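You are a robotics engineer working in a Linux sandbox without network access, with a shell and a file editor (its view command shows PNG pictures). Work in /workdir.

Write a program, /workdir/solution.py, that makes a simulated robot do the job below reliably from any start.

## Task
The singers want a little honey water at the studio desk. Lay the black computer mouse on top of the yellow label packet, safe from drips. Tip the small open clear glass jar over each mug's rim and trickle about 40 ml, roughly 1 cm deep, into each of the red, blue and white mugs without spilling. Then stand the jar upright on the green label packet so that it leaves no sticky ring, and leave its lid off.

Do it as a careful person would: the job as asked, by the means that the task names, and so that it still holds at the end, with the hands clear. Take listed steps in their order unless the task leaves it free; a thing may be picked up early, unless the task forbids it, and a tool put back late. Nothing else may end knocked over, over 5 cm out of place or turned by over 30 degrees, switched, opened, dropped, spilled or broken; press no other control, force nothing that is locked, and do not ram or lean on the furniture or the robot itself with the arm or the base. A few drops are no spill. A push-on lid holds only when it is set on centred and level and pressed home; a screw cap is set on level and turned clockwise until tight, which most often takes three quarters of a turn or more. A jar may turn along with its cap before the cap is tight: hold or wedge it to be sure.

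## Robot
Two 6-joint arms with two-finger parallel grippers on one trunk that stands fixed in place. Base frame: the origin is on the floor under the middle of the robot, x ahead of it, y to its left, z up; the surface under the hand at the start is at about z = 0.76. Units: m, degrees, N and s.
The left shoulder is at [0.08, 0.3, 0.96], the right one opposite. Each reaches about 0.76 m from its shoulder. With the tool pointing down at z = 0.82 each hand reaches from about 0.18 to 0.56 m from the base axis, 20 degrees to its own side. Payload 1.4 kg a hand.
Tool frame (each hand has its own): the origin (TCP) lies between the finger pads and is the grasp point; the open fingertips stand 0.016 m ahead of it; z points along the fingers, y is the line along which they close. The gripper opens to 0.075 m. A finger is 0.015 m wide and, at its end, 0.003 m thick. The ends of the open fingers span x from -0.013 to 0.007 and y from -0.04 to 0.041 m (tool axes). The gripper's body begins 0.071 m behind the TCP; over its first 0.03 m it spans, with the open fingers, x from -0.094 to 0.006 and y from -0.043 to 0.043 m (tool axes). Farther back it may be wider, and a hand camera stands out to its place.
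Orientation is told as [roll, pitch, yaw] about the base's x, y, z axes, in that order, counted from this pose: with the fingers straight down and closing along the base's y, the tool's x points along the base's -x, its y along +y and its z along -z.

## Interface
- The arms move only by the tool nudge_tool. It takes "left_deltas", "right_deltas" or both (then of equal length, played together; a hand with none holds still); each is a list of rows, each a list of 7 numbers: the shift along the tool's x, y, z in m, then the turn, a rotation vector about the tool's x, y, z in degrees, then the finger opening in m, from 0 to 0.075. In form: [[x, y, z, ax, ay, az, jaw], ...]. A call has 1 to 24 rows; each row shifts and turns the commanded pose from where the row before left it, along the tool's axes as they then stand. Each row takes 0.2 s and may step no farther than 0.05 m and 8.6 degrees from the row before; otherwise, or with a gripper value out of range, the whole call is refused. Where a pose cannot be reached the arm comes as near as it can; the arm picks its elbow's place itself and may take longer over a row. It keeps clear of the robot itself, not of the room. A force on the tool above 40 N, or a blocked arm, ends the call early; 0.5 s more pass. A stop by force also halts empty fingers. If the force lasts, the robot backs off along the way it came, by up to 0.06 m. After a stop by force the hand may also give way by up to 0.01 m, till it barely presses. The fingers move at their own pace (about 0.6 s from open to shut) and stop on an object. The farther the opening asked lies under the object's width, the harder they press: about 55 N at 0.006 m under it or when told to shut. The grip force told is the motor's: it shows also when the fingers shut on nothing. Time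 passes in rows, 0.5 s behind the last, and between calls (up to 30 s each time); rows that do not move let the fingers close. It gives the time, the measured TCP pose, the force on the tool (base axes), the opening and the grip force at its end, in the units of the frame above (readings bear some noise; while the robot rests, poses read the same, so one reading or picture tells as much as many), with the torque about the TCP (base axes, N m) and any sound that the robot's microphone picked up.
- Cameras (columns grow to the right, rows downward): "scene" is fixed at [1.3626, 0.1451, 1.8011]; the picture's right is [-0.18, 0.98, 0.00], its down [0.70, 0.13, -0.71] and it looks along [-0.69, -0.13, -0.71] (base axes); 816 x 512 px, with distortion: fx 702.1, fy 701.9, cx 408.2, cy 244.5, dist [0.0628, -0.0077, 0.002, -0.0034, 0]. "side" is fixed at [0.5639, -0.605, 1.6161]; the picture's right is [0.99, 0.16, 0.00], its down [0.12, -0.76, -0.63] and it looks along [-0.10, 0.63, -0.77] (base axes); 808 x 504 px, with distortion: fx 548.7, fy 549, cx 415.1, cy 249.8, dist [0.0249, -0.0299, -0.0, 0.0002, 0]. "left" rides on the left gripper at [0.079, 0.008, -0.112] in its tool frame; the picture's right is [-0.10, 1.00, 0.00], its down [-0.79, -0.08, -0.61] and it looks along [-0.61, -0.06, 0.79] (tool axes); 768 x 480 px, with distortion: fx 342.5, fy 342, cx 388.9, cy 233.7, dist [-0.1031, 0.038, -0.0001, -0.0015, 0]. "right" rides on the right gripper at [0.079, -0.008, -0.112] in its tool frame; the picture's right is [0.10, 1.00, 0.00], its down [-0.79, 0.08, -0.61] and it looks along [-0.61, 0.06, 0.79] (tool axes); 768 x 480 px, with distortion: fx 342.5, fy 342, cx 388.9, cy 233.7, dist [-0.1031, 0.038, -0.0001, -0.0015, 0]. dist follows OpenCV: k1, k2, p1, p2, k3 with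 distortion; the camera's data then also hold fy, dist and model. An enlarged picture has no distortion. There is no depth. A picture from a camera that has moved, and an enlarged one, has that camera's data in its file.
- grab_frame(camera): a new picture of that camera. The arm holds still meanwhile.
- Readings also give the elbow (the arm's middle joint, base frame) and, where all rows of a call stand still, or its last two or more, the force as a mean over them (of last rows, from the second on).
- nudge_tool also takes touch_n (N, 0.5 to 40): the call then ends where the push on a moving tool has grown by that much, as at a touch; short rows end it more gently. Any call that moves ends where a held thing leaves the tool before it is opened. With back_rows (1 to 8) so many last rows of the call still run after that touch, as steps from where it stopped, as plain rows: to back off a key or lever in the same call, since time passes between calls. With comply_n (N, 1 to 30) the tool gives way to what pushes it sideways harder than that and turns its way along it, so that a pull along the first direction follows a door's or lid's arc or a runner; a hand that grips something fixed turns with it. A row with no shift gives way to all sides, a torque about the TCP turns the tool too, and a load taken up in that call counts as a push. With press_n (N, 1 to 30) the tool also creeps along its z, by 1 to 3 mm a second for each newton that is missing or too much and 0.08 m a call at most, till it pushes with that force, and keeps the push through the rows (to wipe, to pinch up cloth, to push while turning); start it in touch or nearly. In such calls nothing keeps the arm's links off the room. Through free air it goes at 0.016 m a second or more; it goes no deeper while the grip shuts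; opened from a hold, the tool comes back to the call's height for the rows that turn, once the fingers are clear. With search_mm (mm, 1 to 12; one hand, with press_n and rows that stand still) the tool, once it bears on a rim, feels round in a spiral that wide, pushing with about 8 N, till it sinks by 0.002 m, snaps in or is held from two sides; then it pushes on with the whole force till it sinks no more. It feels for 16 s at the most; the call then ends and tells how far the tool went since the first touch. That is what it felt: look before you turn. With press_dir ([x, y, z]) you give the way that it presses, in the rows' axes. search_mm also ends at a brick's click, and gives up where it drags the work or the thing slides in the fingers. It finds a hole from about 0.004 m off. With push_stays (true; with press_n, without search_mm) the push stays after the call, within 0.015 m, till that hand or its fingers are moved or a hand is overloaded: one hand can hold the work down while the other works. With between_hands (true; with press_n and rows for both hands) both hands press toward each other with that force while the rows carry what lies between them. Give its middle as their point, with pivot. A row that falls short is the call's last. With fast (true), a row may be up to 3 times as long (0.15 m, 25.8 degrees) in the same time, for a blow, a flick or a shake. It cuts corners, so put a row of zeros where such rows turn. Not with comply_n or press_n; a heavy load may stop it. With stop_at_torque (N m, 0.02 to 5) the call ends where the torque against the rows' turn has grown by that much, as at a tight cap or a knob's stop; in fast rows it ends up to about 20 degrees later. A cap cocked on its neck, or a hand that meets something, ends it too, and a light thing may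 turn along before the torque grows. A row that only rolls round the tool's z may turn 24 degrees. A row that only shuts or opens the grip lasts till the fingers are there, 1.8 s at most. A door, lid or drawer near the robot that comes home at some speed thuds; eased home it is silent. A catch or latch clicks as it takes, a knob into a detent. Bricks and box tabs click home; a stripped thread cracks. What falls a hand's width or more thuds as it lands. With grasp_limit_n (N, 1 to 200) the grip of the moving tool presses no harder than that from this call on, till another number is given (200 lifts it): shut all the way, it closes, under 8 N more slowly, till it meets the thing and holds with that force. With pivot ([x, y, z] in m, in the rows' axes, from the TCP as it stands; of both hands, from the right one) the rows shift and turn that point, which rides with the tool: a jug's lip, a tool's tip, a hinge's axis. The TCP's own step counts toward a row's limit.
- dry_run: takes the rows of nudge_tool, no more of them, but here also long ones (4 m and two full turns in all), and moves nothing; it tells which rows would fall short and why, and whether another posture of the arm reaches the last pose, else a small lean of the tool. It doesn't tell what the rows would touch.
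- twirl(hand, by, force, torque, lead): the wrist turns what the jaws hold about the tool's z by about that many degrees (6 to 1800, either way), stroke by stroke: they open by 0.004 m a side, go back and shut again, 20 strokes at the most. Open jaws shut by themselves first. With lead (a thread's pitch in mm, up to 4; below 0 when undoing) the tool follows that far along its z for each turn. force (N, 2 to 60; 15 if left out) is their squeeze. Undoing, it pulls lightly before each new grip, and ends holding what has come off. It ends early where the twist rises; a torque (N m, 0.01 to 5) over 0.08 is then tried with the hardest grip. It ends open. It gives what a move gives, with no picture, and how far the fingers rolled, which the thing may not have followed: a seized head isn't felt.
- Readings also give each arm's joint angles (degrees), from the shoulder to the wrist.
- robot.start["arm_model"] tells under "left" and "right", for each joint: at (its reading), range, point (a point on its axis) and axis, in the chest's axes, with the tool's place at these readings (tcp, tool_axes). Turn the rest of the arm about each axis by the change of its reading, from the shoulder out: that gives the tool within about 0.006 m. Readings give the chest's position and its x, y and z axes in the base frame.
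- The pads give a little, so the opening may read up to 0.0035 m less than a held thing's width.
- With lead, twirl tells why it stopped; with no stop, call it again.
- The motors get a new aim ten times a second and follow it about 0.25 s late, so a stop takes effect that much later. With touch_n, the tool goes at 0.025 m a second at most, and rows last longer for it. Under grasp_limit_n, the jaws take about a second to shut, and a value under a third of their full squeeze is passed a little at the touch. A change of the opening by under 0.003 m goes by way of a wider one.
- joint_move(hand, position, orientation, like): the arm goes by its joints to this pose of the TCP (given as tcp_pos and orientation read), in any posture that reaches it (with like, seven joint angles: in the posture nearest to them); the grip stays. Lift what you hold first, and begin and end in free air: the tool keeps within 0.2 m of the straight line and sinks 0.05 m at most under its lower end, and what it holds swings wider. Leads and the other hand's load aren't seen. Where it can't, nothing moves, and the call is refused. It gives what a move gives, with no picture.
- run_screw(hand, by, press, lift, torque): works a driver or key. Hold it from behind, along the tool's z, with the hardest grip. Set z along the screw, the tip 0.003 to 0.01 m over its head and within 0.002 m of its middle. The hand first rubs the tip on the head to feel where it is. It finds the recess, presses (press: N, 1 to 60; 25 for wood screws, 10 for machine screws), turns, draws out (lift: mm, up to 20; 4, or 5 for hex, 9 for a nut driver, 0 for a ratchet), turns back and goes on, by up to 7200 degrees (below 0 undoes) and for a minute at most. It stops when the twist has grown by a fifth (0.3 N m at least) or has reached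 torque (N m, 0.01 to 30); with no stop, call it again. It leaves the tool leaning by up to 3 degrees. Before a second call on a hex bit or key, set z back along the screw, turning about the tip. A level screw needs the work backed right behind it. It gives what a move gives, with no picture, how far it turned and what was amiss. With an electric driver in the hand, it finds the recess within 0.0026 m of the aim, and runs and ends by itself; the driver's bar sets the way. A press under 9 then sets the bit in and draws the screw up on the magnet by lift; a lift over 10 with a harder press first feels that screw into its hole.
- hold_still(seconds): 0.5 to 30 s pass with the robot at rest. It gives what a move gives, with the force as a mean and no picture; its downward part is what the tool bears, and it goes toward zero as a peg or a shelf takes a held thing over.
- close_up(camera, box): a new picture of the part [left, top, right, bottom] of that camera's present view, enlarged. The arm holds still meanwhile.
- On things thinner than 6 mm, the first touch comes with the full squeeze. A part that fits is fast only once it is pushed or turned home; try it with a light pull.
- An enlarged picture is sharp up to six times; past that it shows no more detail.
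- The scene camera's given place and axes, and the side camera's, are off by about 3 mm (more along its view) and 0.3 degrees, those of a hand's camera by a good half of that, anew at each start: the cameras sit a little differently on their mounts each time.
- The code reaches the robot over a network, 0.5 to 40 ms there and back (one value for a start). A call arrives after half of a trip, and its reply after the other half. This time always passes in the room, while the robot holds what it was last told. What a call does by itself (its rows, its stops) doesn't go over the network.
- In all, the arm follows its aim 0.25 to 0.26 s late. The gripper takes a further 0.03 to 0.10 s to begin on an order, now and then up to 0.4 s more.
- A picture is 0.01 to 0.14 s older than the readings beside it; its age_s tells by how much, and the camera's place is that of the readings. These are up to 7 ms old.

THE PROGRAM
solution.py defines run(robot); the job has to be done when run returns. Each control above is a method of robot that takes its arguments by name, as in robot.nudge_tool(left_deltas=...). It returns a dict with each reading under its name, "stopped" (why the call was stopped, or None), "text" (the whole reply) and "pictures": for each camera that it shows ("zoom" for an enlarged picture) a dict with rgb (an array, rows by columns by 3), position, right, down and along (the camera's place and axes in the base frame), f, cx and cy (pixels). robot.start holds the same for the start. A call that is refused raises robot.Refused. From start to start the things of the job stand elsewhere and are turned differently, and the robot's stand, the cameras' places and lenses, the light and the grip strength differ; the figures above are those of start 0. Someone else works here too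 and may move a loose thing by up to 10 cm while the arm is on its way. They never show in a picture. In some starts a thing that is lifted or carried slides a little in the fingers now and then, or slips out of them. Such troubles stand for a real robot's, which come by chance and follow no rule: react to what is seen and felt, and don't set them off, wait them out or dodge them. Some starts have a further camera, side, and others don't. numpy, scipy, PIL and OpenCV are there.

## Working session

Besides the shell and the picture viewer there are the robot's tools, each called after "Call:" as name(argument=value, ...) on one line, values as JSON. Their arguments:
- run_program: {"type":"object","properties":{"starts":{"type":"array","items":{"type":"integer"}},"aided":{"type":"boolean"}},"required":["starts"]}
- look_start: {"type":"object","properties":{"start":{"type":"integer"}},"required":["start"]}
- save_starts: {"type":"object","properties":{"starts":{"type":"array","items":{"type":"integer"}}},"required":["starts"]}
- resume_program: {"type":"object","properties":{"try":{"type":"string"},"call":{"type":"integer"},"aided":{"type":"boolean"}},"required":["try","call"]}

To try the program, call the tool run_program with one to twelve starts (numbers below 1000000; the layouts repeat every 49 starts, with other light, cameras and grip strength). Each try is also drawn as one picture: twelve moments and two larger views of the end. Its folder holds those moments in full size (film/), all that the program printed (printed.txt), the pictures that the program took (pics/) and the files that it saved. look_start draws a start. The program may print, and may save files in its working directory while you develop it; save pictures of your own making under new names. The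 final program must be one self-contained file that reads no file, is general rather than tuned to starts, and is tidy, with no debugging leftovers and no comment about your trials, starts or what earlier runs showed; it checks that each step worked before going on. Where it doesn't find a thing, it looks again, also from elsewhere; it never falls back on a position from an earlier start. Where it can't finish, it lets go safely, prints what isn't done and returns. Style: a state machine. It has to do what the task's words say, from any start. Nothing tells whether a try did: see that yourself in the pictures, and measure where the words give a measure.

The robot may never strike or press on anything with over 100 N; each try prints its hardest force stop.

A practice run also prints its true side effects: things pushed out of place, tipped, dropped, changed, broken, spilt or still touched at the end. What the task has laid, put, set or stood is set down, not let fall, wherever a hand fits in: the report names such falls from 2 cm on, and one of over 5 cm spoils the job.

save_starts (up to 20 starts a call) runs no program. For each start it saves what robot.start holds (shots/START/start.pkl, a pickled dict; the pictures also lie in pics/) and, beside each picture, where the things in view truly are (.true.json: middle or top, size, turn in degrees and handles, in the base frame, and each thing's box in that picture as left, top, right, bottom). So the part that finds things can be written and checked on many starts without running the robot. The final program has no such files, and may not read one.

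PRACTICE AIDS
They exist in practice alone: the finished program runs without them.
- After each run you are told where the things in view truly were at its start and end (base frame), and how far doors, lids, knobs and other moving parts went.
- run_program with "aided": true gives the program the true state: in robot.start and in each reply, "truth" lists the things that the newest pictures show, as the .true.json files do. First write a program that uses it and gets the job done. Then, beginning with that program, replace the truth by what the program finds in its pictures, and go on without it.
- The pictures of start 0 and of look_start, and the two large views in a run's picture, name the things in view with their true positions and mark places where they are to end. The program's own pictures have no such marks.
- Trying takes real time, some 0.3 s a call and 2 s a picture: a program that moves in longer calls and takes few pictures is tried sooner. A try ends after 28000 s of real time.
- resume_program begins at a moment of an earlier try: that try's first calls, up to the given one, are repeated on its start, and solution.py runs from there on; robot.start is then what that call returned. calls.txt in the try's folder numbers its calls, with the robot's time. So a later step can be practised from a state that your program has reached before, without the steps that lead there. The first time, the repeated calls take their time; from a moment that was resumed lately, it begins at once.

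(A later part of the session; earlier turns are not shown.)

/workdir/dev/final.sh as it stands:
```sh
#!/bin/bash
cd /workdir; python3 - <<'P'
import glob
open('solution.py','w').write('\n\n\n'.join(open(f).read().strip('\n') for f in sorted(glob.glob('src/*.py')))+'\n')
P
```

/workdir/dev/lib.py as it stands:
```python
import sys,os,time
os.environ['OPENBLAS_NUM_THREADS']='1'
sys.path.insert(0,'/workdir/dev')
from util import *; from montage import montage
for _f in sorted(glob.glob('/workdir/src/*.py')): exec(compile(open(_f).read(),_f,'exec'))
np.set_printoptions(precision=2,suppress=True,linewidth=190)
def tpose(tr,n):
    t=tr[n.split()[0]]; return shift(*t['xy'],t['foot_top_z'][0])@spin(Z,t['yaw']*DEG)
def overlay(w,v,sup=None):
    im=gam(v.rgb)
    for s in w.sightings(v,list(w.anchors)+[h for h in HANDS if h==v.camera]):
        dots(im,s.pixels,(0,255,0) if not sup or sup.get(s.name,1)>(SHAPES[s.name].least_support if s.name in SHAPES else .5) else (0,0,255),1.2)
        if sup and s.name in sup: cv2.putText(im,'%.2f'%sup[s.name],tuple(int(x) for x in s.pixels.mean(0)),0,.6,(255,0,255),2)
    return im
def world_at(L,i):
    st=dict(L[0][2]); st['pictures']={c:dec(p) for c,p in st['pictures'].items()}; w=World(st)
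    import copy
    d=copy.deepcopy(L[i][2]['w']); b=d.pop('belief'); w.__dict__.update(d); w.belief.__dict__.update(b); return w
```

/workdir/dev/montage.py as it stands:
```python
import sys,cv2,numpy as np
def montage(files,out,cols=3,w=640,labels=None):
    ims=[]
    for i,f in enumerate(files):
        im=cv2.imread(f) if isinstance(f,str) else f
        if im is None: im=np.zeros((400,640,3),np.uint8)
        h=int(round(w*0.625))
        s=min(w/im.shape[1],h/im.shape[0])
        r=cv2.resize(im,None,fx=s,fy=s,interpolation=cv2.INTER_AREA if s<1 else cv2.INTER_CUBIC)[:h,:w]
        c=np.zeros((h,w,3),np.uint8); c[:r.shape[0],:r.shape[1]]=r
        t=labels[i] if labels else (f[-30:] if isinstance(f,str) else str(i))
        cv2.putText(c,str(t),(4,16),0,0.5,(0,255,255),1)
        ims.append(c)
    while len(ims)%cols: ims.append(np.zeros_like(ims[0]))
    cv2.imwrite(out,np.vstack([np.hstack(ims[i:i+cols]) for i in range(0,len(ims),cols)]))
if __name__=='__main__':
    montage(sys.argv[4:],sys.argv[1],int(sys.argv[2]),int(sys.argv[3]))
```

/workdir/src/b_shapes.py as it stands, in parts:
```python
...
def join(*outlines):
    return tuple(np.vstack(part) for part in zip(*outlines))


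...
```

Call:
run_program(starts=[539022], aided=true)

```text
start 539022: the program ran to its end; ended at 299 s after 240 calls; force stops 0; side effects: none; picture: runs/036_start539022/film.png
truly, at the start (base frame, m): computer mouse middle [0.444, 0.339, 0.777], turned -128.0 degrees; label packet middle [0.4, 0.121, 0.77], turned 153.0 degrees; honey jar middle [0.548, 0.118, 0.808], turned 59.0 degrees; mug middle [0.687, 0.114, 0.807], turned 153.0 degrees; mug middle [0.647, -0.123, 0.807], turned 104.0 degrees; mug middle [0.44, -0.288, 0.807], turned -159.0 degrees; label packet middle [0.59, -0.01, 0.77], turned 0.0 degrees; enter key middle [0.526, 0.494, 0.779], slid to -0.0 (shut 0.0, open 0.002); lid middle [0.65, -0.3, 0.767], turned -90.0 degrees; keyboard a five key middle [0.754, 0.287, 0.8], turned to -0.0 degrees (shut 0.0, open 2.0); keyboard g five key middle [0.754, 0.312, 0.8], turned to -0.0 degrees (shut 0.0, open 2.0); space key middle [0.493, 0.641, 0.779], slid to -0.0 (shut 0.0, open 0.002); keyboard b five key middle [0.763, 0.26, 0.8], turned to -0.0 degrees (shut 0.0, open 2.0); keyboard f five key middle [0.763, 0.339, 0.8], turned to -0.0 degrees (shut 0.0, open 2.0); keyboard d five key middle [0.754, 0.387, 0.8], turned to -0.0 degrees (shut 0.0, open 2.0); keyboard e five key middle [0.763, 0.36, 0.8], turned to -0.0 degrees (shut 0.0, open 2.0)
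truly, at the end (base frame, m): computer mouse middle [0.403, 0.123, 0.797], turned -117.0 degrees; label packet middle [0.402, 0.124, 0.77], turned 152.0 degrees; honey jar middle [0.595, -0.009, 0.828], turned 81.0 degrees; mug middle [0.687, 0.114, 0.807], turned 153.0 degrees; mug middle [0.647, -0.123, 0.807], turned 104.0 degrees; mug middle [0.44, -0.288, 0.807], turned -159.0 degrees; label packet middle [0.59, -0.01, 0.77], turned 0.0 degrees; space key middle [0.493, 0.641, 0.779], slid to -0.0 (shut 0.0, open 0.002); enter key middle [0.526, 0.494, 0.779], slid to -0.0 (shut 0.0, open 0.002); computer keyboard middle [0.535, 0.63, 0.772], turned -90.0 degrees
truly, parts that move: enter key slides from 0 (shut) to 2 (open) mm: -0 at the start, -0 to -0 on the way, -0 at the end; keyboard a five key turns from 0 (shut) to 2 (open) degrees: -0 at the start, -0 to -0 on the way, -0 at the end; keyboard g five key turns from 0 (shut) to 2 (open) degrees: -0 at the start, -0 to -0 on the way, -0 at the end; space key slides from 0 (shut) to 2 (open) mm: -0 at the start, -0 to -0 on the way, -0 at the end; keyboard b five key turns from 0 (shut) to 2 (open) degrees: -0 at the start, -0 to -0 on the way, -0 at the end; keyboard f five key turns from 0 (shut) to 2 (open) degrees: -0 at the start, -0 to -0 on the way, -0 at the end; keyboard d five key turns from 0 (shut) to 2 (open) degrees: -0 at the start, -0 to -0 on the way, -0 at the end; keyboard e five key turns from 0 (shut) to 2 (open) degrees: -0 at the start, -0 to -0 on the way, -0 at the end
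TAKE: stopped in row 13 (left hand): the held thing left the tool; the commanded pose is now the measured one
tipping red {'red': 0.0, 'blue': 0.0, 'white': 0.0}
POUR: test: tipping cut short
tipping red {'red': 0.0, 'blue': 0.0, 'white': 0.0}
tipping blue {'red': 38.9, 'blue': 0.0, 'white': 0.0}
POUR: test: tipping cut short
tipping blue {'red': 38.9, 'blue': 22.4, 'white': 0.0}
tipping white {'red': 38.9, 'blue': 38.6, 'white': 0.0}
POUR: test: tipping cut short
The job is done.
{'red': np.float64(38.88858523061535), 'blue': np.float64(38.59555913811077), 'white': np.float64(39.778931532856795)}
```

```bash
cd /workdir && dev/final.sh && md5sum solution.py && ls runs | tail -1 && python3 dev/v20.py $(ls runs | tail -1) && python3 -c "
import cv2
im=cv2.imread('out/m1.png')[:, :382]; cv2.imwrite('out/m1.png',cv2.resize(im,None,fx=2,fy=2))"
```

```text
40b13dbaf91a3bd01352b6dcb2e24b4c  solution.py
036_start539022
```

View /workdir/out/m1.png

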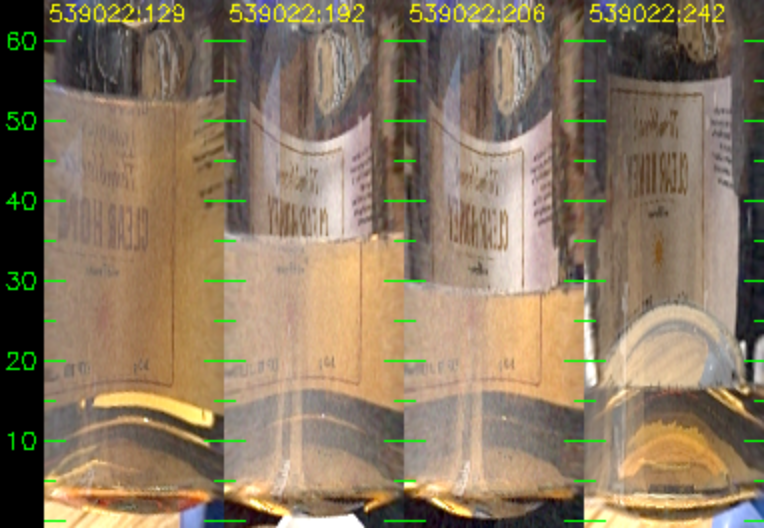

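```bash
cd /workdir && md5sum solution.py dev/solution_036.py && python3 - <<'EOF'
import os,re,random
runs=[(int(d[:3]),int(d.split('start')[1])) for d in os.listdir('runs') if 'start' in d]
recent={s%49 for r,s in runs if r in(33,34)}
used={s for r,s in runs}|{int(d) for d in os.listdir('shots') if d.isdigit()}
random.seed(7)
free=[l for l in range(49) if l not in recent]; random.shuffle(free)
st=[l+49*random.randrange(14000,20000) for l in free[:12]]
print(st,[s in used for s in st],free)
EOF
```

```text
40b13dbaf91a3bd01352b6dcb2e24b4c  solution.py
40b13dbaf91a3bd01352b6dcb2e24b4c  dev/solution_036.py
[917641, 921014, 845241, 705910, 774754, 704714, 909468, 739447, 802274, 854259, 743895, 903064] [False, False, False, False, False, False, False, False, False, False, False, False] [18, 10, 40, 16, 15, 45, 28, 37, 46, 42, 26, 43, 29, 39, 0, 12, 31, 41, 34, 24, 6, 32, 5, 3, 38, 25, 8, 20]
```

Call:
run_program(starts=[917641,921014,845241,705910,774754,704714,909468,739447,802274,854259,743895,903064])

```text
start 917641: the program ran to its end; ended at 209 s after 154 calls; force stops 0; side effects: none; picture: runs/037_start917641/film.png
truly, at the start (base frame, m): computer mouse middle [0.588, 0.247, 0.777], turned 41.0 degrees; label packet middle [0.381, 0.075, 0.77], turned 95.0 degrees; honey jar middle [0.414, -0.099, 0.808], turned -37.0 degrees; mug middle [0.727, 0.011, 0.807], turned -8.0 degrees; mug middle [0.679, -0.213, 0.807], turned 41.0 degrees; mug middle [0.456, -0.277, 0.807], turned -132.0 degrees; label packet middle [0.586, 0.002, 0.77], turned 98.0 degrees; enter key middle [0.526, 0.444, 0.779], slid to -0.0 (shut 0.0, open 0.002); lid middle [0.65, -0.35, 0.767], turned -90.0 degrees; space key middle [0.493, 0.591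, 0.779], slid to -0.0 (shut 0.0, open 0.002); desk writing board middle [0.608, -0.153, 0.679], slid to 0.0 (shut 0.0, open 0.32); computer keyboard middle [0.535, 0.58, 0.772], turned -90.0 degrees; keyboard g five key middle [0.754, 0.262, 0.8], turned to -0.0 degrees (shut 0.0, open 2.0); keyboard d five key middle [0.754, 0.337, 0.8], turned to -0.0 degrees (shut 0.0, open 2.0); keyboard a five key middle [0.754, 0.237, 0.8], turned to -0.0 degrees (shut 0.0, open 2.0); keyboard f five key middle [0.763, 0.289, 0.8], turned to -0.0 degrees (shut 0.0, open 2.0)
truly, at the end (base frame, m): computer mouse middle [0.379, 0.072, 0.797], turned 4.0 degrees; label packet middle [0.378, 0.074, 0.77], turned 94.0 degrees; honey jar middle [0.586, 0.003, 0.828], turned -62.0 degrees; mug middle [0.727, 0.011, 0.807], turned -8.0 degrees; mug middle [0.679, -0.213, 0.807], turned 41.0 degrees; mug middle [0.456, -0.277, 0.807], turned -132.0 degrees; label packet middle [0.586, 0.002, 0.77], turned 98.0 degrees; space key middle [0.493, 0.591, 0.779], slid to -0.0 (shut 0.0, open 0.002); enter key middle [0.526, 0.444, 0.779], slid to -0.0 (shut 0.0, open 0.002); computer keyboard middle [0.535, 0.58, 0.772], turned -90.0 degrees
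truly, parts that move: enter key slides from 0 (shut) to 2 (open) mm: -0 at the start, -0 to -0 on the way, -0 at the end; space key slides from 0 (shut) to 2 (open) mm: -0 at the start, -0 to -0 on the way, -0 at the end; desk writing board slides from 0 (shut) to 320 (open) mm: 0 at the start, 0 to 0 on the way, 0 at the end; keyboard g five key turns from 0 (shut) to 2 (open) degrees: -0 at the start, -0 to -0 on the way, -0 at the end; keyboard d five key turns from 0 (shut) to 2 (open) degrees: -0 at the start, -0 to -0 on the way, -0 at the end; keyboard a five key turns from 0 (shut) to 2 (open) degrees: -0 at the start, -0 to -0 on the way, -0 at the end; keyboard f five key turns from 0 (shut) to 2 (open) degrees: -0 at the start, -0 to -0 on the way, -0 at the end; keyboard e five key turns from 0 (shut) to 2 (open) degrees: -0 at the start, -0 to -0 on the way, -0 at the end
The job is done.

start 921014: the program ran to its end; ended at 234 s after 172 calls; force stops 0; side effects: none; picture: runs/037_start921014/film.png
truly, at the start (base frame, m): computer mouse middle [0.546, 0.238, 0.777], turned -128.0 degrees; label packet middle [0.469, 0.089, 0.77], turned 178.0 degrees; honey jar middle [0.412, -0.064, 0.808], turned 24.0 degrees; mug middle [0.714, 0.049, 0.807], turned 85.0 degrees; mug middle [0.638, -0.175, 0.807], turned 10.0 degrees; mug middle [0.398, -0.289, 0.807], turned -175.0 degrees; label packet middle [0.588, 0.046, 0.77], turned 95.0 degrees; enter key middle [0.526, 0.444, 0.779], slid to -0.0 (shut 0.0, open 0.002); lid middle [0.65, -0.35, 0.767], turned -90.0 degrees; space key middle [0.493, 0.591, 0.779], slid to -0.0 (shut 0.0, open 0.002); computer keyboard middle [0.535, 0.58, 0.772], turned -90.0 degrees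; keyboard g five key middle [0.754, 0.262, 0.8], turned to -0.0 degrees (shut 0.0, open 2.0); keyboard d five key middle [0.754, 0.337, 0.8], turned to -0.0 degrees (shut 0.0, open 2.0); keyboard a five key middle [0.754, 0.237, 0.8], turned to -0.0 degrees (shut 0.0, open 2.0); keyboard f five key middle [0.763, 0.289, 0.8], turned to -0.0 degrees (shut 0.0, open 2.0); keyboard e five key middle [0.763, 0.31, 0.8], turned to -0.0 degrees (shut 0.0, open 2.0)
truly, at the end (base frame, m): computer mouse middle [0.469, 0.089, 0.797], turned -92.0 degrees; label packet middle [0.469, 0.089, 0.77], turned 178.0 degrees; honey jar middle [0.592, 0.046, 0.828], turned 1.0 degrees; mug middle [0.714, 0.049, 0.807], turned 85.0 degrees; mug middle [0.638, -0.175, 0.807], turned 10.0 degrees; mug middle [0.398, -0.289, 0.807], turned -175.0 degrees; label packet middle [0.588, 0.046, 0.77], turned 95.0 degrees; space key middle [0.493, 0.591, 0.779], slid to -0.0 (shut 0.0, open 0.002); computer keyboard middle [0.535, 0.58, 0.772], turned -90.0 degrees; enter key middle [0.526, 0.444, 0.779], slid to -0.0 (shut 0.0, open 0.002)
truly, parts that move: enter key slides from 0 (shut) to 2 (open) mm: -0 at the start, -0 to -0 on the way, -0 at the end; space key slides from 0 (shut) to 2 (open) mm: -0 at the start, -0 to -0 on the way, -0 at the end; keyboard g five key turns from 0 (shut) to 2 (open) degrees: -0 at the start, -0 to -0 on the way, -0 at the end; keyboard d five key turns from 0 (shut) to 2 (open) degrees: -0 at the start, -0 to -0 on the way, -0 at the end; keyboard a five key turns from 0 (shut) to 2 (open) degrees: -0 at the start, -0 to -0 on the way, -0 at the end; keyboard f five key turns from 0 (shut) to 2 (open) degrees: -0 at the start, -0 to -0 on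 the way, -0 at the end; keyboard e five key turns from 0 (shut) to 2 (open) degrees: -0 at the start, -0 to -0 on the way, -0 at the end; keyboard b five key turns from 0 (shut) to 2 (open) degrees: -0 at the start, -0 to -0 on the way, -0 at the end
TAKE: not where it was: mouse
The job is done.

start 845241: the program ran to its end; ended at 202 s after 153 calls; force stops 0; side effects: none; picture: runs/037_start845241/film.png
truly, at the start (base frame, m): computer mouse middle [0.62, 0.245, 0.777], turned -69.0 degrees; label packet middle [0.406, 0.064, 0.77], turned 178.0 degrees; honey jar middle [0.466, -0.186, 0.808], turned -31.0 degrees; mug middle [0.687, -0.014, 0.807], turned -37.0 degrees; mug middle [0.669, -0.178, 0.807], turned -140.0 degrees; mug middle [0.469, -0.351, 0.807], turned -158.0 degrees; label packet middle [0.527, -0.039, 0.77], turned -79.0 degrees; enter key middle [0.526, 0.394, 0.779], slid to -0.0 (shut 0.0, open 0.002); space key middle [0.493, 0.541, 0.779], slid to -0.0 (shut 0.0, open 0.002); computer keyboard middle [0.535, 0.53, 0.772], turned -90.0 degrees; lid middle [0.65, -0.4, 0.767], turned -90.0 degrees; keyboard d five key middle [0.754, 0.287, 0.8], turned to -0.0 degrees (shut 0.0, open 2.0); keyboard a four key middle [0.754, 0.362, 0.8], turned to -0.0 degrees (shut 0.0, open 2.0); keyboard c five key middle [0.763, 0.314, 0.8], turned to -0.0 degrees (shut 0.0, open 2.0); keyboard b four key middle [0.763, 0.335, 0.8], turned to -0.0 degrees (shut 0.0, open 2.0); keyboard g four key middle [0.754, 0.387, 0.8], turned to -0.0 degrees (shut 0.0, open 2.0)
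truly, at the end (base frame, m): computer mouse middle [0.406, 0.063, 0.797], turned -94.0 degrees; label packet middle [0.406, 0.065, 0.77], turned 177.0 degrees; honey jar middle [0.528, -0.04, 0.828], turned -55.0 degrees; mug middle [0.687, -0.014, 0.807], turned -37.0 degrees; mug middle [0.669, -0.178, 0.807], turned -140.0 degrees; mug middle [0.469, -0.351, 0.807], turned -158.0 degrees; label packet middle [0.527, -0.039, 0.77], turned -79.0 degrees; space key middle [0.493, 0.541, 0.779], slid to -0.0 (shut 0.0, open 0.002); computer keyboard middle [0.535, 0.53, 0.772], turned -90.0 degrees; enter key middle [0.526, 0.394, 0.779], slid to -0.0 (shut 0.0, open 0.002)
truly, parts that move: enter key slides from 0 (shut) to 2 (open) mm: -0 at the start, -0 to -0 on the way, -0 at the end; space key slides from 0 (shut) to 2 (open) mm: -0 at the start, -0 to -0 on the way, -0 at the end; keyboard d five key turns from 0 (shut) to 2 (open) degrees: -0 at the start, -0 to -0 on the way, -0 at the end; keyboard a four key turns from 0 (shut) to 2 (open) degrees: -0 at the start, -0 to -0 on the way, -0 at the end; keyboard c five key turns from 0 (shut) to 2 (open) degrees: -0 at the start, -0 to -0 on the way, -0 at the end; keyboard b four key turns from 0 (shut) to 2 (open) degrees: -0 at the start, -0 to -0 on the way, -0 at the end; keyboard g four key turns from 0 (shut) to 2 (open) degrees: -0 at the start, -0 to -0 on the way, -0 at the end; keyboard g five key turns from 0 (shut) to 2 (open) degrees: -0 at the start, -0 to -0 on the way, -0 at the end
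The job is done.

start 705910: the program ran to its end; ended at 240 s after 174 calls; force stops 0; side effects: none; picture: runs/037_start705910/film.png
truly, at the start (base frame, m): computer mouse middle [0.531, 0.313, 0.777], turned -144.0 degrees; label packet middle [0.425, 0.119, 0.77], turned -32.0 degrees; honey jar middle [0.461, -0.051, 0.808], turned 124.0 degrees; mug middle [0.607, 0.087, 0.807], turned -129.0 degrees; mug middle [0.64, -0.226, 0.807], turned -65.0 degrees; mug middle [0.478, -0.195, 0.807], turned -140.0 degrees; label packet middle [0.59, -0.06, 0.77], turned 0.0 degrees; space key middle [0.493, 0.591, 0.779], slid to -0.0 (shut 0.0, open 0.002); computer keyboard middle [0.535, 0.58, 0.772], turned -90.0 degrees; enter key middle [0.526, 0.444, 0.779], slid to -0.0 (shut 0.0, open 0.002); lid middle [0.65, -0.35, 0.767], turned -90.0 degrees; keyboard d four key middle [0.754, 0.512, 0.8], turned to -0.0 degrees (shut 0.0, open 2.0); keyboard a three key middle [0.754, 0.587, 0.8], turned to -0.0 degrees (shut 0.0, open 2.0); keyboard g three key middle [0.754, 0.612, 0.8], turned to -0.0 degrees (shut 0.0, open 2.0); keyboard c four key middle [0.763, 0.539, 0.8], turned to -0.0 degrees (shut 0.0, open 2.0); keyboard b three key middle [0.763, 0.56, 0.8], turned to -0.0 degrees (shut 0.0, open 2.0)
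truly, at the end (base frame, m): computer mouse middle [0.427, 0.116, 0.797], turned -123.0 degrees; label packet middle [0.424, 0.115, 0.77], turned -32.0 degrees; honey jar middle [0.594, -0.062, 0.828], turned 71.0 degrees; mug middle [0.607, 0.087, 0.807], turned -129.0 degrees; mug middle [0.64, -0.226, 0.807], turned -65.0 degrees; mug middle [0.478, -0.195, 0.807], turned -140.0 degrees; label packet middle [0.59, -0.06, 0.77], turned 0.0 degrees; space key middle [0.493, 0.591, 0.779], slid to -0.0 (shut 0.0, open 0.002); computer keyboard middle [0.535, 0.58, 0.772], turned -90.0 degrees; enter key middle [0.526, 0.444, 0.779], slid to -0.0 (shut 0.0, open 0.002)
truly, parts that move: space key slides from 0 (shut) to 2 (open) mm: -0 at the start, -0 to -0 on the way, -0 at the end; enter key slides from 0 (shut) to 2 (open) mm: -0 at the start, -0 to -0 on the way, -0 at the end; keyboard d four key turns from 0 (shut) to 2 (open) degrees: -0 at the start, -0 to -0 on the way, -0 at the end; keyboard a three key turns from 0 (shut) to 2 (open) degrees: -0 at the start, -0 to -0 on the way, -0 at the end; keyboard g three key turns from 0 (shut) to 2 (open) degrees: -0 at the start, -0 to -0 on the way, -0 at the end; keyboard c four key turns from 0 (shut) to 2 (open) degrees: -0 at the start, -0 to -0 on the way, -0 at the end; keyboard b three key turns from 0 (shut) to 2 (open) degrees: -0 at the start, -0 to -0 on the way, -0 at the end; keyboard d five key turns from 0 (shut) to 2 (open) degrees: -0 at the start, -0 to -0 on the way, -0 at the end
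TAKE: stopped in row 9 (right hand): the held thing left the tool; the commanded pose is now the measured one
The job is done.

start 774754: the program ran to its end; ended at 285 s after 215 calls; force stops 0; side effects: none; picture: runs/037_start774754/film.png
truly, at the start (base frame, m): computer mouse middle [0.617, 0.277, 0.777], turned 8.0 degrees; label packet middle [0.433, 0.05, 0.77], turned 99.0 degrees; honey jar middle [0.575, 0.003, 0.808], turned 140.0 degrees; mug middle [0.773, -0.047, 0.807], turned -67.0 degrees; mug middle [0.774, -0.271, 0.807], turned -4.0 degrees; mug middle [0.574, -0.389, 0.807], turned -70.0 degrees; label packet middle [0.597, -0.214, 0.77], turned -78.0 degrees; enter key middle [0.576, 0.394, 0.779], slid to -0.0 (shut 0.0, open 0.002); space key middle [0.543, 0.541, 0.779], slid to -0.0 (shut 0.0, open 0.002); computer keyboard middle [0.585, 0.53, 0.772], turned -90.0 degrees; lid middle [0.7, -0.4, 0.767], turned -90.0 degrees; desk writing board middle [0.658, -0.203, 0.679], slid to 0.0 (shut 0.0, open 0.32); keyboard d five key middle [0.804, 0.287, 0.8], turned to -0.0 degrees (shut 0.0, open 2.0); keyboard a four key middle [0.804, 0.362, 0.8], turned to -0.0 degrees (shut 0.0, open 2.0); keyboard c five key middle [0.813, 0.314, 0.8], turned to -0.0 degrees (shut 0.0, open 2.0); keyboard g four key middle [0.804, 0.387, 0.8], turned to -0.0 degrees (shut 0.0, open 2.0)
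truly, at the end (base frame, m): computer mouse middle [0.434, 0.05, 0.797], turned 5.0 degrees; label packet middle [0.433, 0.05, 0.77], turned 100.0 degrees; honey jar middle [0.601, -0.213, 0.828], turned 61.0 degrees; mug middle [0.773, -0.047, 0.807], turned -67.0 degrees; mug middle [0.774, -0.271, 0.807], turned -4.0 degrees; mug middle [0.574, -0.389, 0.807], turned -70.0 degrees; label packet middle [0.597, -0.214, 0.77], turned -78.0 degrees; space key middle [0.543, 0.541, 0.779], slid to -0.0 (shut 0.0, open 0.002); computer keyboard middle [0.585, 0.53, 0.772], turned -90.0 degrees; enter key middle [0.576, 0.394, 0.779], slid to -0.0 (shut 0.0, open 0.002)
truly, parts that move: enter key slides from 0 (shut) to 2 (open) mm: -0 at the start, -0 to -0 on the way, -0 at the end; space key slides from 0 (shut) to 2 (open) mm: -0 at the start, -0 to -0 on the way, -0 at the end; desk writing board slides from 0 (shut) to 320 (open) mm: 0 at the start, 0 to 0 on the way, 0 at the end; keyboard d five key turns from 0 (shut) to 2 (open) degrees: -0 at the start, -0 to -0 on the way, -0 at the end; keyboard a four key turns from 0 (shut) to 2 (open) degrees: -0 at the start, -0 to -0 on the way, -0 at the end; keyboard c five key turns from 0 (shut) to 2 (open) degrees: -0 at the start, -0 to -0 on the way, -0 at the end; keyboard g four key turns from 0 (shut) to 2 (open) degrees: -0 at the start, -0 to -0 on the way, -0 at the end; keyboard b four key turns from 0 (shut) to 2 (open) degrees: -0 at the start, -0 to -0 on the way, -0 at the end
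TAKE: stopped in row 16 (left hand): the held thing left the tool; the commanded pose is now the measured one
POUR: the hand didn't get to its place
The job is done.

start 704714: the program ran to its end; ended at 301 s after 230 calls; force stops 0; side effects: none; picture: runs/037_start704714/film.png
truly, at the start (base frame, m): computer mouse middle [0.654, 0.354, 0.777], turned 46.0 degrees; label packet middle [0.485, 0.127, 0.77], turned -90.0 degrees; honey jar middle [0.503, -0.033, 0.808], turned -123.0 degrees; mug middle [0.765, 0.093, 0.807], turned 176.0 degrees; mug middle [0.74, -0.132, 0.807], turned 147.0 degrees; mug middle [0.508, -0.253, 0.807], turned 170.0 degrees; label packet middle [0.64, -0.01, 0.77], turned 0.0 degrees; enter key middle [0.576, 0.494, 0.779], slid to -0.0 (shut 0.0, open 0.002); lid middle [0.7, -0.3, 0.767], turned -90.0 degrees; space key middle [0.543, 0.641, 0.779], slid to -0.0 (shut 0.0, open 0.002); desk writing board middle [0.658, -0.103, 0.679], slid to 0.0 (shut 0.0, open 0.32); computer keyboard middle [0.585, 0.63, 0.772], turned -90.0 degrees; keyboard g five key middle [0.804, 0.312, 0.8], turned to -0.0 degrees (shut 0.0, open 2.0); keyboard a five key middle [0.804, 0.287, 0.8], turned to -0.0 degrees (shut 0.0, open 2.0); keyboard d five key middle [0.804, 0.387, 0.8], turned to -0.0 degrees (shut 0.0, open 2.0); keyboard f five key middle [0.813, 0.339, 0.8], turned to -0.0 degrees (shut 0.0, open 2.0)
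truly, at the end (base frame, m): computer mouse middle [0.486, 0.127, 0.797], turned 0.0 degrees; label packet middle [0.485, 0.127, 0.77], turned -90.0 degrees; honey jar middle [0.639, -0.01, 0.828], turned -126.0 degrees; mug middle [0.765, 0.093, 0.807], turned 176.0 degrees; mug middle [0.74, -0.132, 0.807], turned 147.0 degrees; mug middle [0.508, -0.253, 0.807], turned 170.0 degrees; label packet middle [0.64, -0.01, 0.77], turned 0.0 degrees; space key middle [0.543, 0.641, 0.779], slid to -0.0 (shut 0.0, open 0.002); enter key middle [0.576, 0.494, 0.779], slid to -0.0 (shut 0.0, open 0.002); computer keyboard middle [0.585, 0.63, 0.772], turned -90.0 degrees
truly, parts that move: enter key slides from 0 (shut) to 2 (open) mm: -0 at the start, -0 to -0 on the way, -0 at the end; space key slides from 0 (shut) to 2 (open) mm: -0 at the start, -0 to -0 on the way, -0 at the end; desk writing board slides from 0 (shut) to 320 (open) mm: 0 at the start, 0 to 0 on the way, 0 at the end; keyboard g five key turns from 0 (shut) to 2 (open) degrees: -0 at the start, -0 to -0 on the way, -0 at the end; keyboard a five key turns from 0 (shut) to 2 (open) degrees: -0 at the start, -0 to -0 on the way, -0 at the end; keyboard d five key turns from 0 (shut) to 2 (open) degrees: -0 at the start, -0 to -0 on the way, -0 at the end; keyboard f five key turns from 0 (shut) to 2 (open) degrees: -0 at the start, -0 to -0 on the way, -0 at the end; keyboard e five key turns from 0 (shut) to 2 (open) degrees: -0 at the start, -0 to -0 on the way, -0 at the end
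TAKE: not where it was: mouse
The job is done.

start 909468: the program ran to its end; ended at 198 s after 150 calls; force stops 0; side effects: none; picture: runs/037_start909468/film.png
truly, at the start (base frame, m): computer mouse middle [0.568, 0.226, 0.777], turned -177.0 degrees; label packet middle [0.402, 0.093, 0.77], turned 111.0 degrees; honey jar middle [0.549, 0.086, 0.808], turned 75.0 degrees; mug middle [0.703, 0.086, 0.807], turned 3.0 degrees; mug middle [0.716, -0.072, 0.807], turned -80.0 degrees; mug middle [0.414, -0.103, 0.807], turned 162.0 degrees; label packet middle [0.55, -0.042, 0.77], turned -103.0 degrees; enter key middle [0.526, 0.494, 0.779], slid to -0.0 (shut 0.0, open 0.002); lid middle [0.65, -0.3, 0.767], turned -90.0 degrees; keyboard g five key middle [0.754, 0.312, 0.8], turned to -0.0 degrees (shut 0.0, open 2.0); keyboard a five key middle [0.754, 0.287, 0.8], turned to -0.0 degrees (shut 0.0, open 2.0); space key middle [0.493, 0.641, 0.779], slid to -0.0 (shut 0.0, open 0.002); keyboard f five key middle [0.763, 0.339, 0.8], turned to -0.0 degrees (shut 0.0, open 2.0); keyboard b five key middle [0.763, 0.26, 0.8], turned to -0.0 degrees (shut 0.0, open 2.0); keyboard d five key middle [0.754, 0.387, 0.8], turned to -0.0 degrees (shut 0.0, open 2.0); computer keyboard middle [0.535, 0.63, 0.772], turned -90.0 degrees
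truly, at the end (base frame, m): computer mouse middle [0.403, 0.093, 0.797], turned -164.0 degrees; label packet middle [0.401, 0.092, 0.77], turned 111.0 degrees; honey jar middle [0.549, -0.043, 0.828], turned 130.0 degrees; mug middle [0.703, 0.086, 0.807], turned 3.0 degrees; mug middle [0.716, -0.072, 0.807], turned -80.0 degrees; mug middle [0.414, -0.103, 0.807], turned 162.0 degrees; label packet middle [0.55, -0.042, 0.77], turned -103.0 degrees; space key middle [0.493, 0.641, 0.779], slid to -0.0 (shut 0.0, open 0.002); enter key middle [0.526, 0.494, 0.779], slid to -0.0 (shut 0.0, open 0.002); computer keyboard middle [0.535, 0.63, 0.772], turned -90.0 degrees
truly, parts that move: enter key slides from 0 (shut) to 2 (open) mm: -0 at the start, -0 to -0 on the way, -0 at the end; keyboard g five key turns from 0 (shut) to 2 (open) degrees: -0 at the start, -0 to -0 on the way, -0 at the end; keyboard a five key turns from 0 (shut) to 2 (open) degrees: -0 at the start, -0 to -0 on the way, -0 at the end; space key slides from 0 (shut) to 2 (open) mm: -0 at the start, -0 to -0 on the way, -0 at the end; keyboard f five key turns from 0 (shut) to 2 (open) degrees: -0 at the start, -0 to -0 on the way, -0 at the end; keyboard b five key turns from 0 (shut) to 2 (open) degrees: -0 at the start, -0 to -0 on the way, -0 at the end; keyboard d five key turns from 0 (shut) to 2 (open) degrees: -0 at the start, -0 to -0 on the way, -0 at the end; keyboard e five key turns from 0 (shut) to 2 (open) degrees: -0 at the start, -0 to -0 on the way, -0 at the end
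The job is done.

start 739447: the program ran to its end; ended at 203 s after 151 calls; force stops 0; side effects: none; picture: runs/037_start739447/film.png
truly, at the start (base frame, m): computer mouse middle [0.372, 0.22, 0.777], turned 174.0 degrees; label packet middle [0.348, 0.083, 0.77], turned 54.0 degrees; honey jar middle [0.396, -0.056, 0.808], turned -149.0 degrees; mug middle [0.663, 0.062, 0.807], turned -142.0 degrees; mug middle [0.652, -0.172, 0.807], turned 93.0 degrees; mug middle [0.47, -0.244, 0.807], turned -104.0 degrees; label packet middle [0.54, -0.06, 0.77], turned 0.0 degrees; enter key middle [0.476, 0.444, 0.779], slid to -0.0 (shut 0.0, open 0.002); lid middle [0.6, -0.35, 0.767], turned -90.0 degrees; space key middle [0.443, 0.591, 0.779], slid to -0.0 (shut 0.0, open 0.002); keyboard g five key middle [0.704, 0.262, 0.8], turned to -0.0 degrees (shut 0.0, open 2.0); computer keyboard middle [0.485, 0.58, 0.772], turned -90.0 degrees; keyboard d five key middle [0.704, 0.337, 0.8], turned to -0.0 degrees (shut 0.0, open 2.0); keyboard a five key middle [0.704, 0.237, 0.8], turned to -0.0 degrees (shut 0.0, open 2.0); keyboard f five key middle [0.713, 0.289, 0.8], turned to -0.0 degrees (shut 0.0, open 2.0); keyboard e five key middle [0.713, 0.31, 0.8], turned to -0.0 degrees (shut 0.0, open 2.0)
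truly, at the end (base frame, m): computer mouse middle [0.349, 0.082, 0.797], turned 143.0 degrees; label packet middle [0.35, 0.082, 0.77], turned 53.0 degrees; honey jar middle [0.541, -0.06, 0.828], turned -157.0 degrees; mug middle [0.663, 0.062, 0.807], turned -142.0 degrees; mug middle [0.652, -0.172, 0.807], turned 93.0 degrees; mug middle [0.47, -0.244, 0.807], turned -104.0 degrees; label packet middle [0.54, -0.06, 0.77], turned 0.0 degrees; space key middle [0.443, 0.591, 0.779], slid to -0.0 (shut 0.0, open 0.002); computer keyboard middle [0.485, 0.58, 0.772], turned -90.0 degrees; enter key middle [0.476, 0.444, 0.779], slid to -0.0 (shut 0.0, open 0.002); lid middle [0.6, -0.35, 0.767], turned -90.0 degrees
truly, parts that move: enter key slides from 0 (shut) to 2 (open) mm: -0 at the start, -0 to -0 on the way, -0 at the end; space key slides from 0 (shut) to 2 (open) mm: -0 at the start, -0 to -0 on the way, -0 at the end; keyboard g five key turns from 0 (shut) to 2 (open) degrees: -0 at the start, -0 to -0 on the way, -0 at the end; keyboard d five key turns from 0 (shut) to 2 (open) degrees: -0 at the start, -0 to -0 on the way, -0 at the end; keyboard a five key turns from 0 (shut) to 2 (open) degrees: -0 at the start, -0 to -0 on the way, -0 at the end; keyboard f five key turns from 0 (shut) to 2 (open) degrees: -0 at the start, -0 to -0 on the way, -0 at the end; keyboard e five key turns from 0 (shut) to 2 (open) degrees: -0 at the start, -0 to -0 on the way, -0 at the end; keyboard b five key turns from 0 (shut) to 2 (open) degrees: -0 at the start, -0 to -0 on the way, -0 at the end
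The job is done.

start 802274: the program ran to its end; ended at 207 s after 157 calls; force stops 0; side effects: none; picture: runs/037_start802274/film.png
truly, at the start (base frame, m): computer mouse middle [0.446, 0.22, 0.777], turned 102.0 degrees; label packet middle [0.405, 0.022, 0.77], turned 164.0 degrees; honey jar middle [0.411, -0.119, 0.808], turned -177.0 degrees; mug middle [0.57, 0.041, 0.807], turned -175.0 degrees; mug middle [0.706, -0.247, 0.807], turned -179.0 degrees; mug middle [0.555, -0.283, 0.807], turned -94.0 degrees; label packet middle [0.683, -0.125, 0.77], turned -7.0 degrees; enter key middle [0.526, 0.394, 0.779], slid to -0.0 (shut 0.0, open 0.002); space key middle [0.493, 0.541, 0.779], slid to -0.0 (shut 0.0, open 0.002); lid middle [0.65, -0.4, 0.767], turned -90.0 degrees; computer keyboard middle [0.535, 0.53, 0.772], turned -90.0 degrees; keyboard d five key middle [0.754, 0.287, 0.8], turned to -0.0 degrees (shut 0.0, open 2.0); keyboard a four key middle [0.754, 0.362, 0.8], turned to -0.0 degrees (shut 0.0, open 2.0); keyboard c five key middle [0.763, 0.314, 0.8], turned to -0.0 degrees (shut 0.0, open 2.0); keyboard g five key middle [0.754, 0.212, 0.8], turned to -0.0 degrees (shut 0.0, open 2.0); keyboard e five key middle [0.763, 0.26, 0.8], turned to -0.0 degrees (shut 0.0, open 2.0)
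truly, at the end (base frame, m): computer mouse middle [0.407, 0.024, 0.797], turned 72.0 degrees; label packet middle [0.407, 0.026, 0.77], turned 162.0 degrees; honey jar middle [0.684, -0.122, 0.828], turned 177.0 degrees; mug middle [0.57, 0.041, 0.807], turned -175.0 degrees; mug middle [0.706, -0.247, 0.807], turned -179.0 degrees; mug middle [0.555, -0.283, 0.807], turned -94.0 degrees; label packet middle [0.683, -0.125, 0.77], turned -7.0 degrees; space key middle [0.493, 0.541, 0.779], slid to -0.0 (shut 0.0, open 0.002); computer keyboard middle [0.535, 0.53, 0.772], turned -90.0 degrees; enter key middle [0.526, 0.394, 0.779], slid to -0.0 (shut 0.0, open 0.002)
truly, parts that move: enter key slides from 0 (shut) to 2 (open) mm: -0 at the start, -0 to -0 on the way, -0 at the end; space key slides from 0 (shut) to 2 (open) mm: -0 at the start, -0 to -0 on the way, -0 at the end; keyboard d five key turns from 0 (shut) to 2 (open) degrees: -0 at the start, -0 to -0 on the way, -0 at the end; keyboard a four key turns from 0 (shut) to 2 (open) degrees: -0 at the start, -0 to -0 on the way, -0 at the end; keyboard c five key turns from 0 (shut) to 2 (open) degrees: -0 at the start, -0 to -0 on the way, -0 at the end; keyboard g five key turns from 0 (shut) to 2 (open) degrees: -0 at the start, -0 to -0 on the way, -0 at the end; keyboard e five key turns from 0 (shut) to 2 (open) degrees: -0 at the start, -0 to -0 on the way, -0 at the end; keyboard a five key turns from 0 (shut) to 2 (open) degrees: -0 at the start, -0 to -0 on the way, -0 at the end
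The job is done.

start 854259: the program ran to its end; ended at 210 s after 159 calls; force stops 0; side effects: none; picture: runs/037_start854259/film.png
truly, at the start (base frame, m): computer mouse middle [0.396, 0.24, 0.777], turned -141.0 degrees; label packet middle [0.398, 0.094, 0.77], turned -7.0 degrees; honey jar middle [0.372, -0.154, 0.808], turned -79.0 degrees; mug middle [0.678, -0.018, 0.807], turned 51.0 degrees; mug middle [0.546, -0.183, 0.807], turned -86.0 degrees; mug middle [0.358, -0.291, 0.807], turned -158.0 degrees; label packet middle [0.529, 0.049, 0.77], turned -88.0 degrees; enter key middle [0.476, 0.444, 0.779], slid to -0.0 (shut 0.0, open 0.002); lid middle [0.6, -0.35, 0.767], turned -90.0 degrees; desk writing board middle [0.558, -0.153, 0.679], slid to 0.0 (shut 0.0, open 0.32); space key middle [0.443, 0.591, 0.779], slid to -0.0 (shut 0.0, open 0.002); computer keyboard middle [0.485, 0.58, 0.772], turned -90.0 degrees; keyboard d five key middle [0.704, 0.337, 0.8], turned to -0.0 degrees (shut 0.0, open 2.0); keyboard g five key middle [0.704, 0.262, 0.8], turned to -0.0 degrees (shut 0.0, open 2.0); keyboard a five key middle [0.704, 0.237, 0.8], turned to -0.0 degrees (shut 0.0, open 2.0); keyboard e five key middle [0.713, 0.31, 0.8], turned to -0.0 degrees (shut 0.0, open 2.0)
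truly, at the end (base frame, m): computer mouse middle [0.399, 0.092, 0.797], turned -98.0 degrees; label packet middle [0.398, 0.089, 0.77], turned -6.0 degrees; honey jar middle [0.53, 0.05, 0.828], turned -111.0 degrees; mug middle [0.678, -0.018, 0.807], turned 51.0 degrees; mug middle [0.546, -0.183, 0.807], turned -85.0 degrees; mug middle [0.358, -0.291, 0.807], turned -158.0 degrees; label packet middle [0.529, 0.049, 0.77], turned -88.0 degrees; space key middle [0.443, 0.591, 0.779], slid to -0.0 (shut 0.0, open 0.002); computer keyboard middle [0.485, 0.58, 0.772], turned -90.0 degrees; enter key middle [0.476, 0.444, 0.779], slid to -0.0 (shut 0.0, open 0.002); lid middle [0.6, -0.35, 0.767], turned -90.0 degrees
truly, parts that move: enter key slides from 0 (shut) to 2 (open) mm: -0 at the start, -0 to -0 on the way, -0 at the end; desk writing board slides from 0 (shut) to 320 (open) mm: 0 at the start, 0 to 0 on the way, 0 at the end; space key slides from 0 (shut) to 2 (open) mm: -0 at the start, -0 to -0 on the way, -0 at the end; keyboard d five key turns from 0 (shut) to 2 (open) degrees: -0 at the start, -0 to -0 on the way, -0 at the end; keyboard g five key turns from 0 (shut) to 2 (open) degrees: -0 at the start, -0 to -0 on the way, -0 at the end; keyboard a five key turns from 0 (shut) to 2 (open) degrees: -0 at the start, -0 to -0 on the way, -0 at the end; keyboard e five key turns from 0 (shut) to 2 (open) degrees: -0 at the start, -0 to -0 on the way, -0 at the end; keyboard b five key turns from 0 (shut) to 2 (open) degrees: -0 at the start, -0 to -0 on the way, -0 at the end
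The job is done.

start 743895: the program ran to its end; ended at 206 s after 150 calls; force stops 0; side effects: none; picture: runs/037_start743895/film.png
truly, at the start (base frame, m): computer mouse middle [0.56, 0.276, 0.777], turned 142.0 degrees; label packet middle [0.393, 0.192, 0.77], turned 82.0 degrees; honey jar middle [0.451, 0.054, 0.808], turned 117.0 degrees; mug middle [0.709, 0.113, 0.807], turned -86.0 degrees; mug middle [0.604, -0.133, 0.807], turned -180.0 degrees; mug middle [0.462, -0.246, 0.807], turned -143.0 degrees; label packet middle [0.59, 0.04, 0.77], turned 0.0 degrees; lid middle [0.65, -0.25, 0.767], turned -90.0 degrees; enter key middle [0.526, 0.544, 0.779], slid to -0.0 (shut 0.0, open 0.002); keyboard a five key middle [0.754, 0.337, 0.8], turned to -0.0 degrees (shut 0.0, open 2.0); keyboard g five key middle [0.754, 0.362, 0.8], turned to -0.0 degrees (shut 0.0, open 2.0); keyboard b five key middle [0.763, 0.31, 0.8], turned to -0.0 degrees (shut 0.0, open 2.0); keyboard c six key middle [0.768, 0.287, 0.8], turned to -0.0 degrees (shut 0.0, open 2.0); keyboard f five key middle [0.763, 0.389, 0.8], turned to -0.0 degrees (shut 0.0, open 2.0); keyboard e five key middle [0.763, 0.41, 0.8], turned to -0.0 degrees (shut 0.0, open 2.0); keyboard d five key middle [0.754, 0.437, 0.8], turned to -0.0 degrees (shut 0.0, open 2.0)
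truly, at the end (base frame, m): computer mouse middle [0.394, 0.191, 0.797], turned -7.0 degrees; label packet middle [0.393, 0.192, 0.77], turned 82.0 degrees; honey jar middle [0.592, 0.04, 0.828], turned 118.0 degrees; mug middle [0.709, 0.113, 0.807], turned -86.0 degrees; mug middle [0.604, -0.133, 0.807], turned -180.0 degrees; mug middle [0.462, -0.246, 0.807], turned -143.0 degrees; label packet middle [0.59, 0.04, 0.77], turned 0.0 degrees; enter key middle [0.526, 0.544, 0.779], slid to -0.0 (shut 0.0, open 0.002); space key middle [0.493, 0.691, 0.779], slid to -0.0 (shut 0.0, open 0.002); computer keyboard middle [0.535, 0.68, 0.772], turned -90.0 degrees
truly, parts that move: enter key slides from 0 (shut) to 2 (open) mm: -0 at the start, -0 to -0 on the way, -0 at the end; keyboard a five key turns from 0 (shut) to 2 (open) degrees: -0 at the start, -0 to -0 on the way, -0 at the end; keyboard g five key turns from 0 (shut) to 2 (open) degrees: -0 at the start, -0 to -0 on the way, -0 at the end; keyboard b five key turns from 0 (shut) to 2 (open) degrees: -0 at the start, -0 to -0 on the way, -0 at the end; keyboard c six key turns from 0 (shut) to 2 (open) degrees: -0 at the start, -0 to -0 on the way, -0 at the end; keyboard f five key turns from 0 (shut) to 2 (open) degrees: -0 at the start, -0 to -0 on the way, -0 at the end; keyboard e five key turns from 0 (shut) to 2 (open) degrees: -0 at the start, -0 to -0 on the way, -0 at the end; keyboard d five key turns from 0 (shut) to 2 (open) degrees: -0 at the start, -0 to -0 on the way, -0 at the end
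The job is done.

start 903064: the program ran to its end; ended at 289 s after 213 calls; force stops 0; side effects: none; picture: runs/037_start903064/film.png
truly, at the start (base frame, m): computer mouse middle [0.46, 0.229, 0.777], turned 134.0 degrees; label packet middle [0.399, 0.119, 0.77], turned 6.0 degrees; honey jar middle [0.545, -0.072, 0.808], turned -73.0 degrees; mug middle [0.6, 0.057, 0.807], turned 76.0 degrees; mug middle [0.712, -0.238, 0.807], turned 174.0 degrees; mug middle [0.5, -0.23, 0.807], turned 153.0 degrees; label packet middle [0.676, -0.073, 0.77], turned 2.0 degrees; enter key middle [0.526, 0.444, 0.779], slid to -0.0 (shut 0.0, open 0.002); lid middle [0.65, -0.35, 0.767], turned -90.0 degrees; space key middle [0.493, 0.591, 0.779], slid to -0.0 (shut 0.0, open 0.002); computer keyboard middle [0.535, 0.58, 0.772], turned -90.0 degrees; keyboard g five key middle [0.754, 0.262, 0.8], turned to -0.0 degrees (shut 0.0, open 2.0); keyboard d five key middle [0.754, 0.337, 0.8], turned to -0.0 degrees (shut 0.0, open 2.0); keyboard a five key middle [0.754, 0.237, 0.8], turned to -0.0 degrees (shut 0.0, open 2.0); keyboard f five key middle [0.763, 0.289, 0.8], turned to -0.0 degrees (shut 0.0, open 2.0); keyboard e five key middle [0.763, 0.31, 0.8], turned to -0.0 degrees (shut 0.0, open 2.0)
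truly, at the end (base frame, m): computer mouse middle [0.401, 0.12, 0.797], turned 96.0 degrees; label packet middle [0.4, 0.119, 0.77], turned 6.0 degrees; honey jar middle [0.678, -0.071, 0.828], turned -97.0 degrees; mug middle [0.6, 0.057, 0.807], turned 76.0 degrees; mug middle [0.712, -0.238, 0.807], turned 174.0 degrees; mug middle [0.5, -0.23, 0.807], turned 153.0 degrees; label packet middle [0.676, -0.073, 0.77], turned 2.0 degrees; space key middle [0.493, 0.591, 0.779], slid to -0.0 (shut 0.0, open 0.002); enter key middle [0.526, 0.444, 0.779], slid to -0.0 (shut 0.0, open 0.002); computer keyboard middle [0.535, 0.58, 0.772], turned -90.0 degrees
truly, parts that move: enter key slides from 0 (shut) to 2 (open) mm: -0 at the start, -0 to -0 on the way, -0 at the end; space key slides from 0 (shut) to 2 (open) mm: -0 at the start, -0 to -0 on the way, -0 at the end; keyboard g five key turns from 0 (shut) to 2 (open) degrees: -0 at the start, -0 to -0 on the way, -0 at the end; keyboard d five key turns from 0 (shut) to 2 (open) degrees: -0 at the start, -0 to -0 on the way, -0 at the end; keyboard a five key turns from 0 (shut) to 2 (open) degrees: -0 at the start, -0 to -0 on the way, -0 at the end; keyboard f five key turns from 0 (shut) to 2 (open) degrees: -0 at the start, -0 to -0 on the way, -0 at the end; keyboard e five key turns from 0 (shut) to 2 (open) degrees: -0 at the start, -0 to -0 on the way, -0 at the end; keyboard b five key turns from 0 (shut) to 2 (open) degrees: -0 at the start, -0 to -0 on the way, -0 at the end
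TAKE: stopped in row 9 (left hand): the held thing left the tool; the commanded pose is now the measured one
TAKE: stopped in row 10 (left hand): the held thing left the tool; the commanded pose is now the measured one
The job is done.
```

```bash
cd /workdir && R="917641 921014 845241 705910 774754 704714 909468 739447 802274 854259 743895 903064"; python3 dev/v20.py $(for s in $R; do echo 037_start$s; done); python3 - <<'EOF'
import glob,cv2,sys
sys.path.insert(0,'dev')
from montage import montage
R="917641 921014 845241 705910 774754 704714 909468 739447 802274 854259 743895 903064".split()
montage([sorted(glob.glob(f'runs/037_start{s}/film/*.png'))[-1] for s in R],'out/m2.png',4,480,R)
for s in ('705910','774754','903064'):
    print(s,' '.join(f.split('/')[-1][:-4] for f in sorted(glob.glob(f'runs/037_start{s}/pics/*scene.png'))))
print(open('runs/037_start705910/calls.txt').read()[:100])
EOF
```

```text
705910 000_scene 008_scene 017_scene 064_scene 096_scene 098_scene 200_scene
774754 000_scene 008_scene 017_scene 051_scene 053_scene 107_scene 244_scene
903064 000_scene 008_scene 017_scene 051_scene 053_scene 086_scene 088_scene 135_scene 243_scene
1 2.0 s nudge_tool
2 4.0 s nudge_tool
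3 6.9 s nudge_tool
4 7.0 s grab_frame
5 10.7 s nudge_tool
6 10
```

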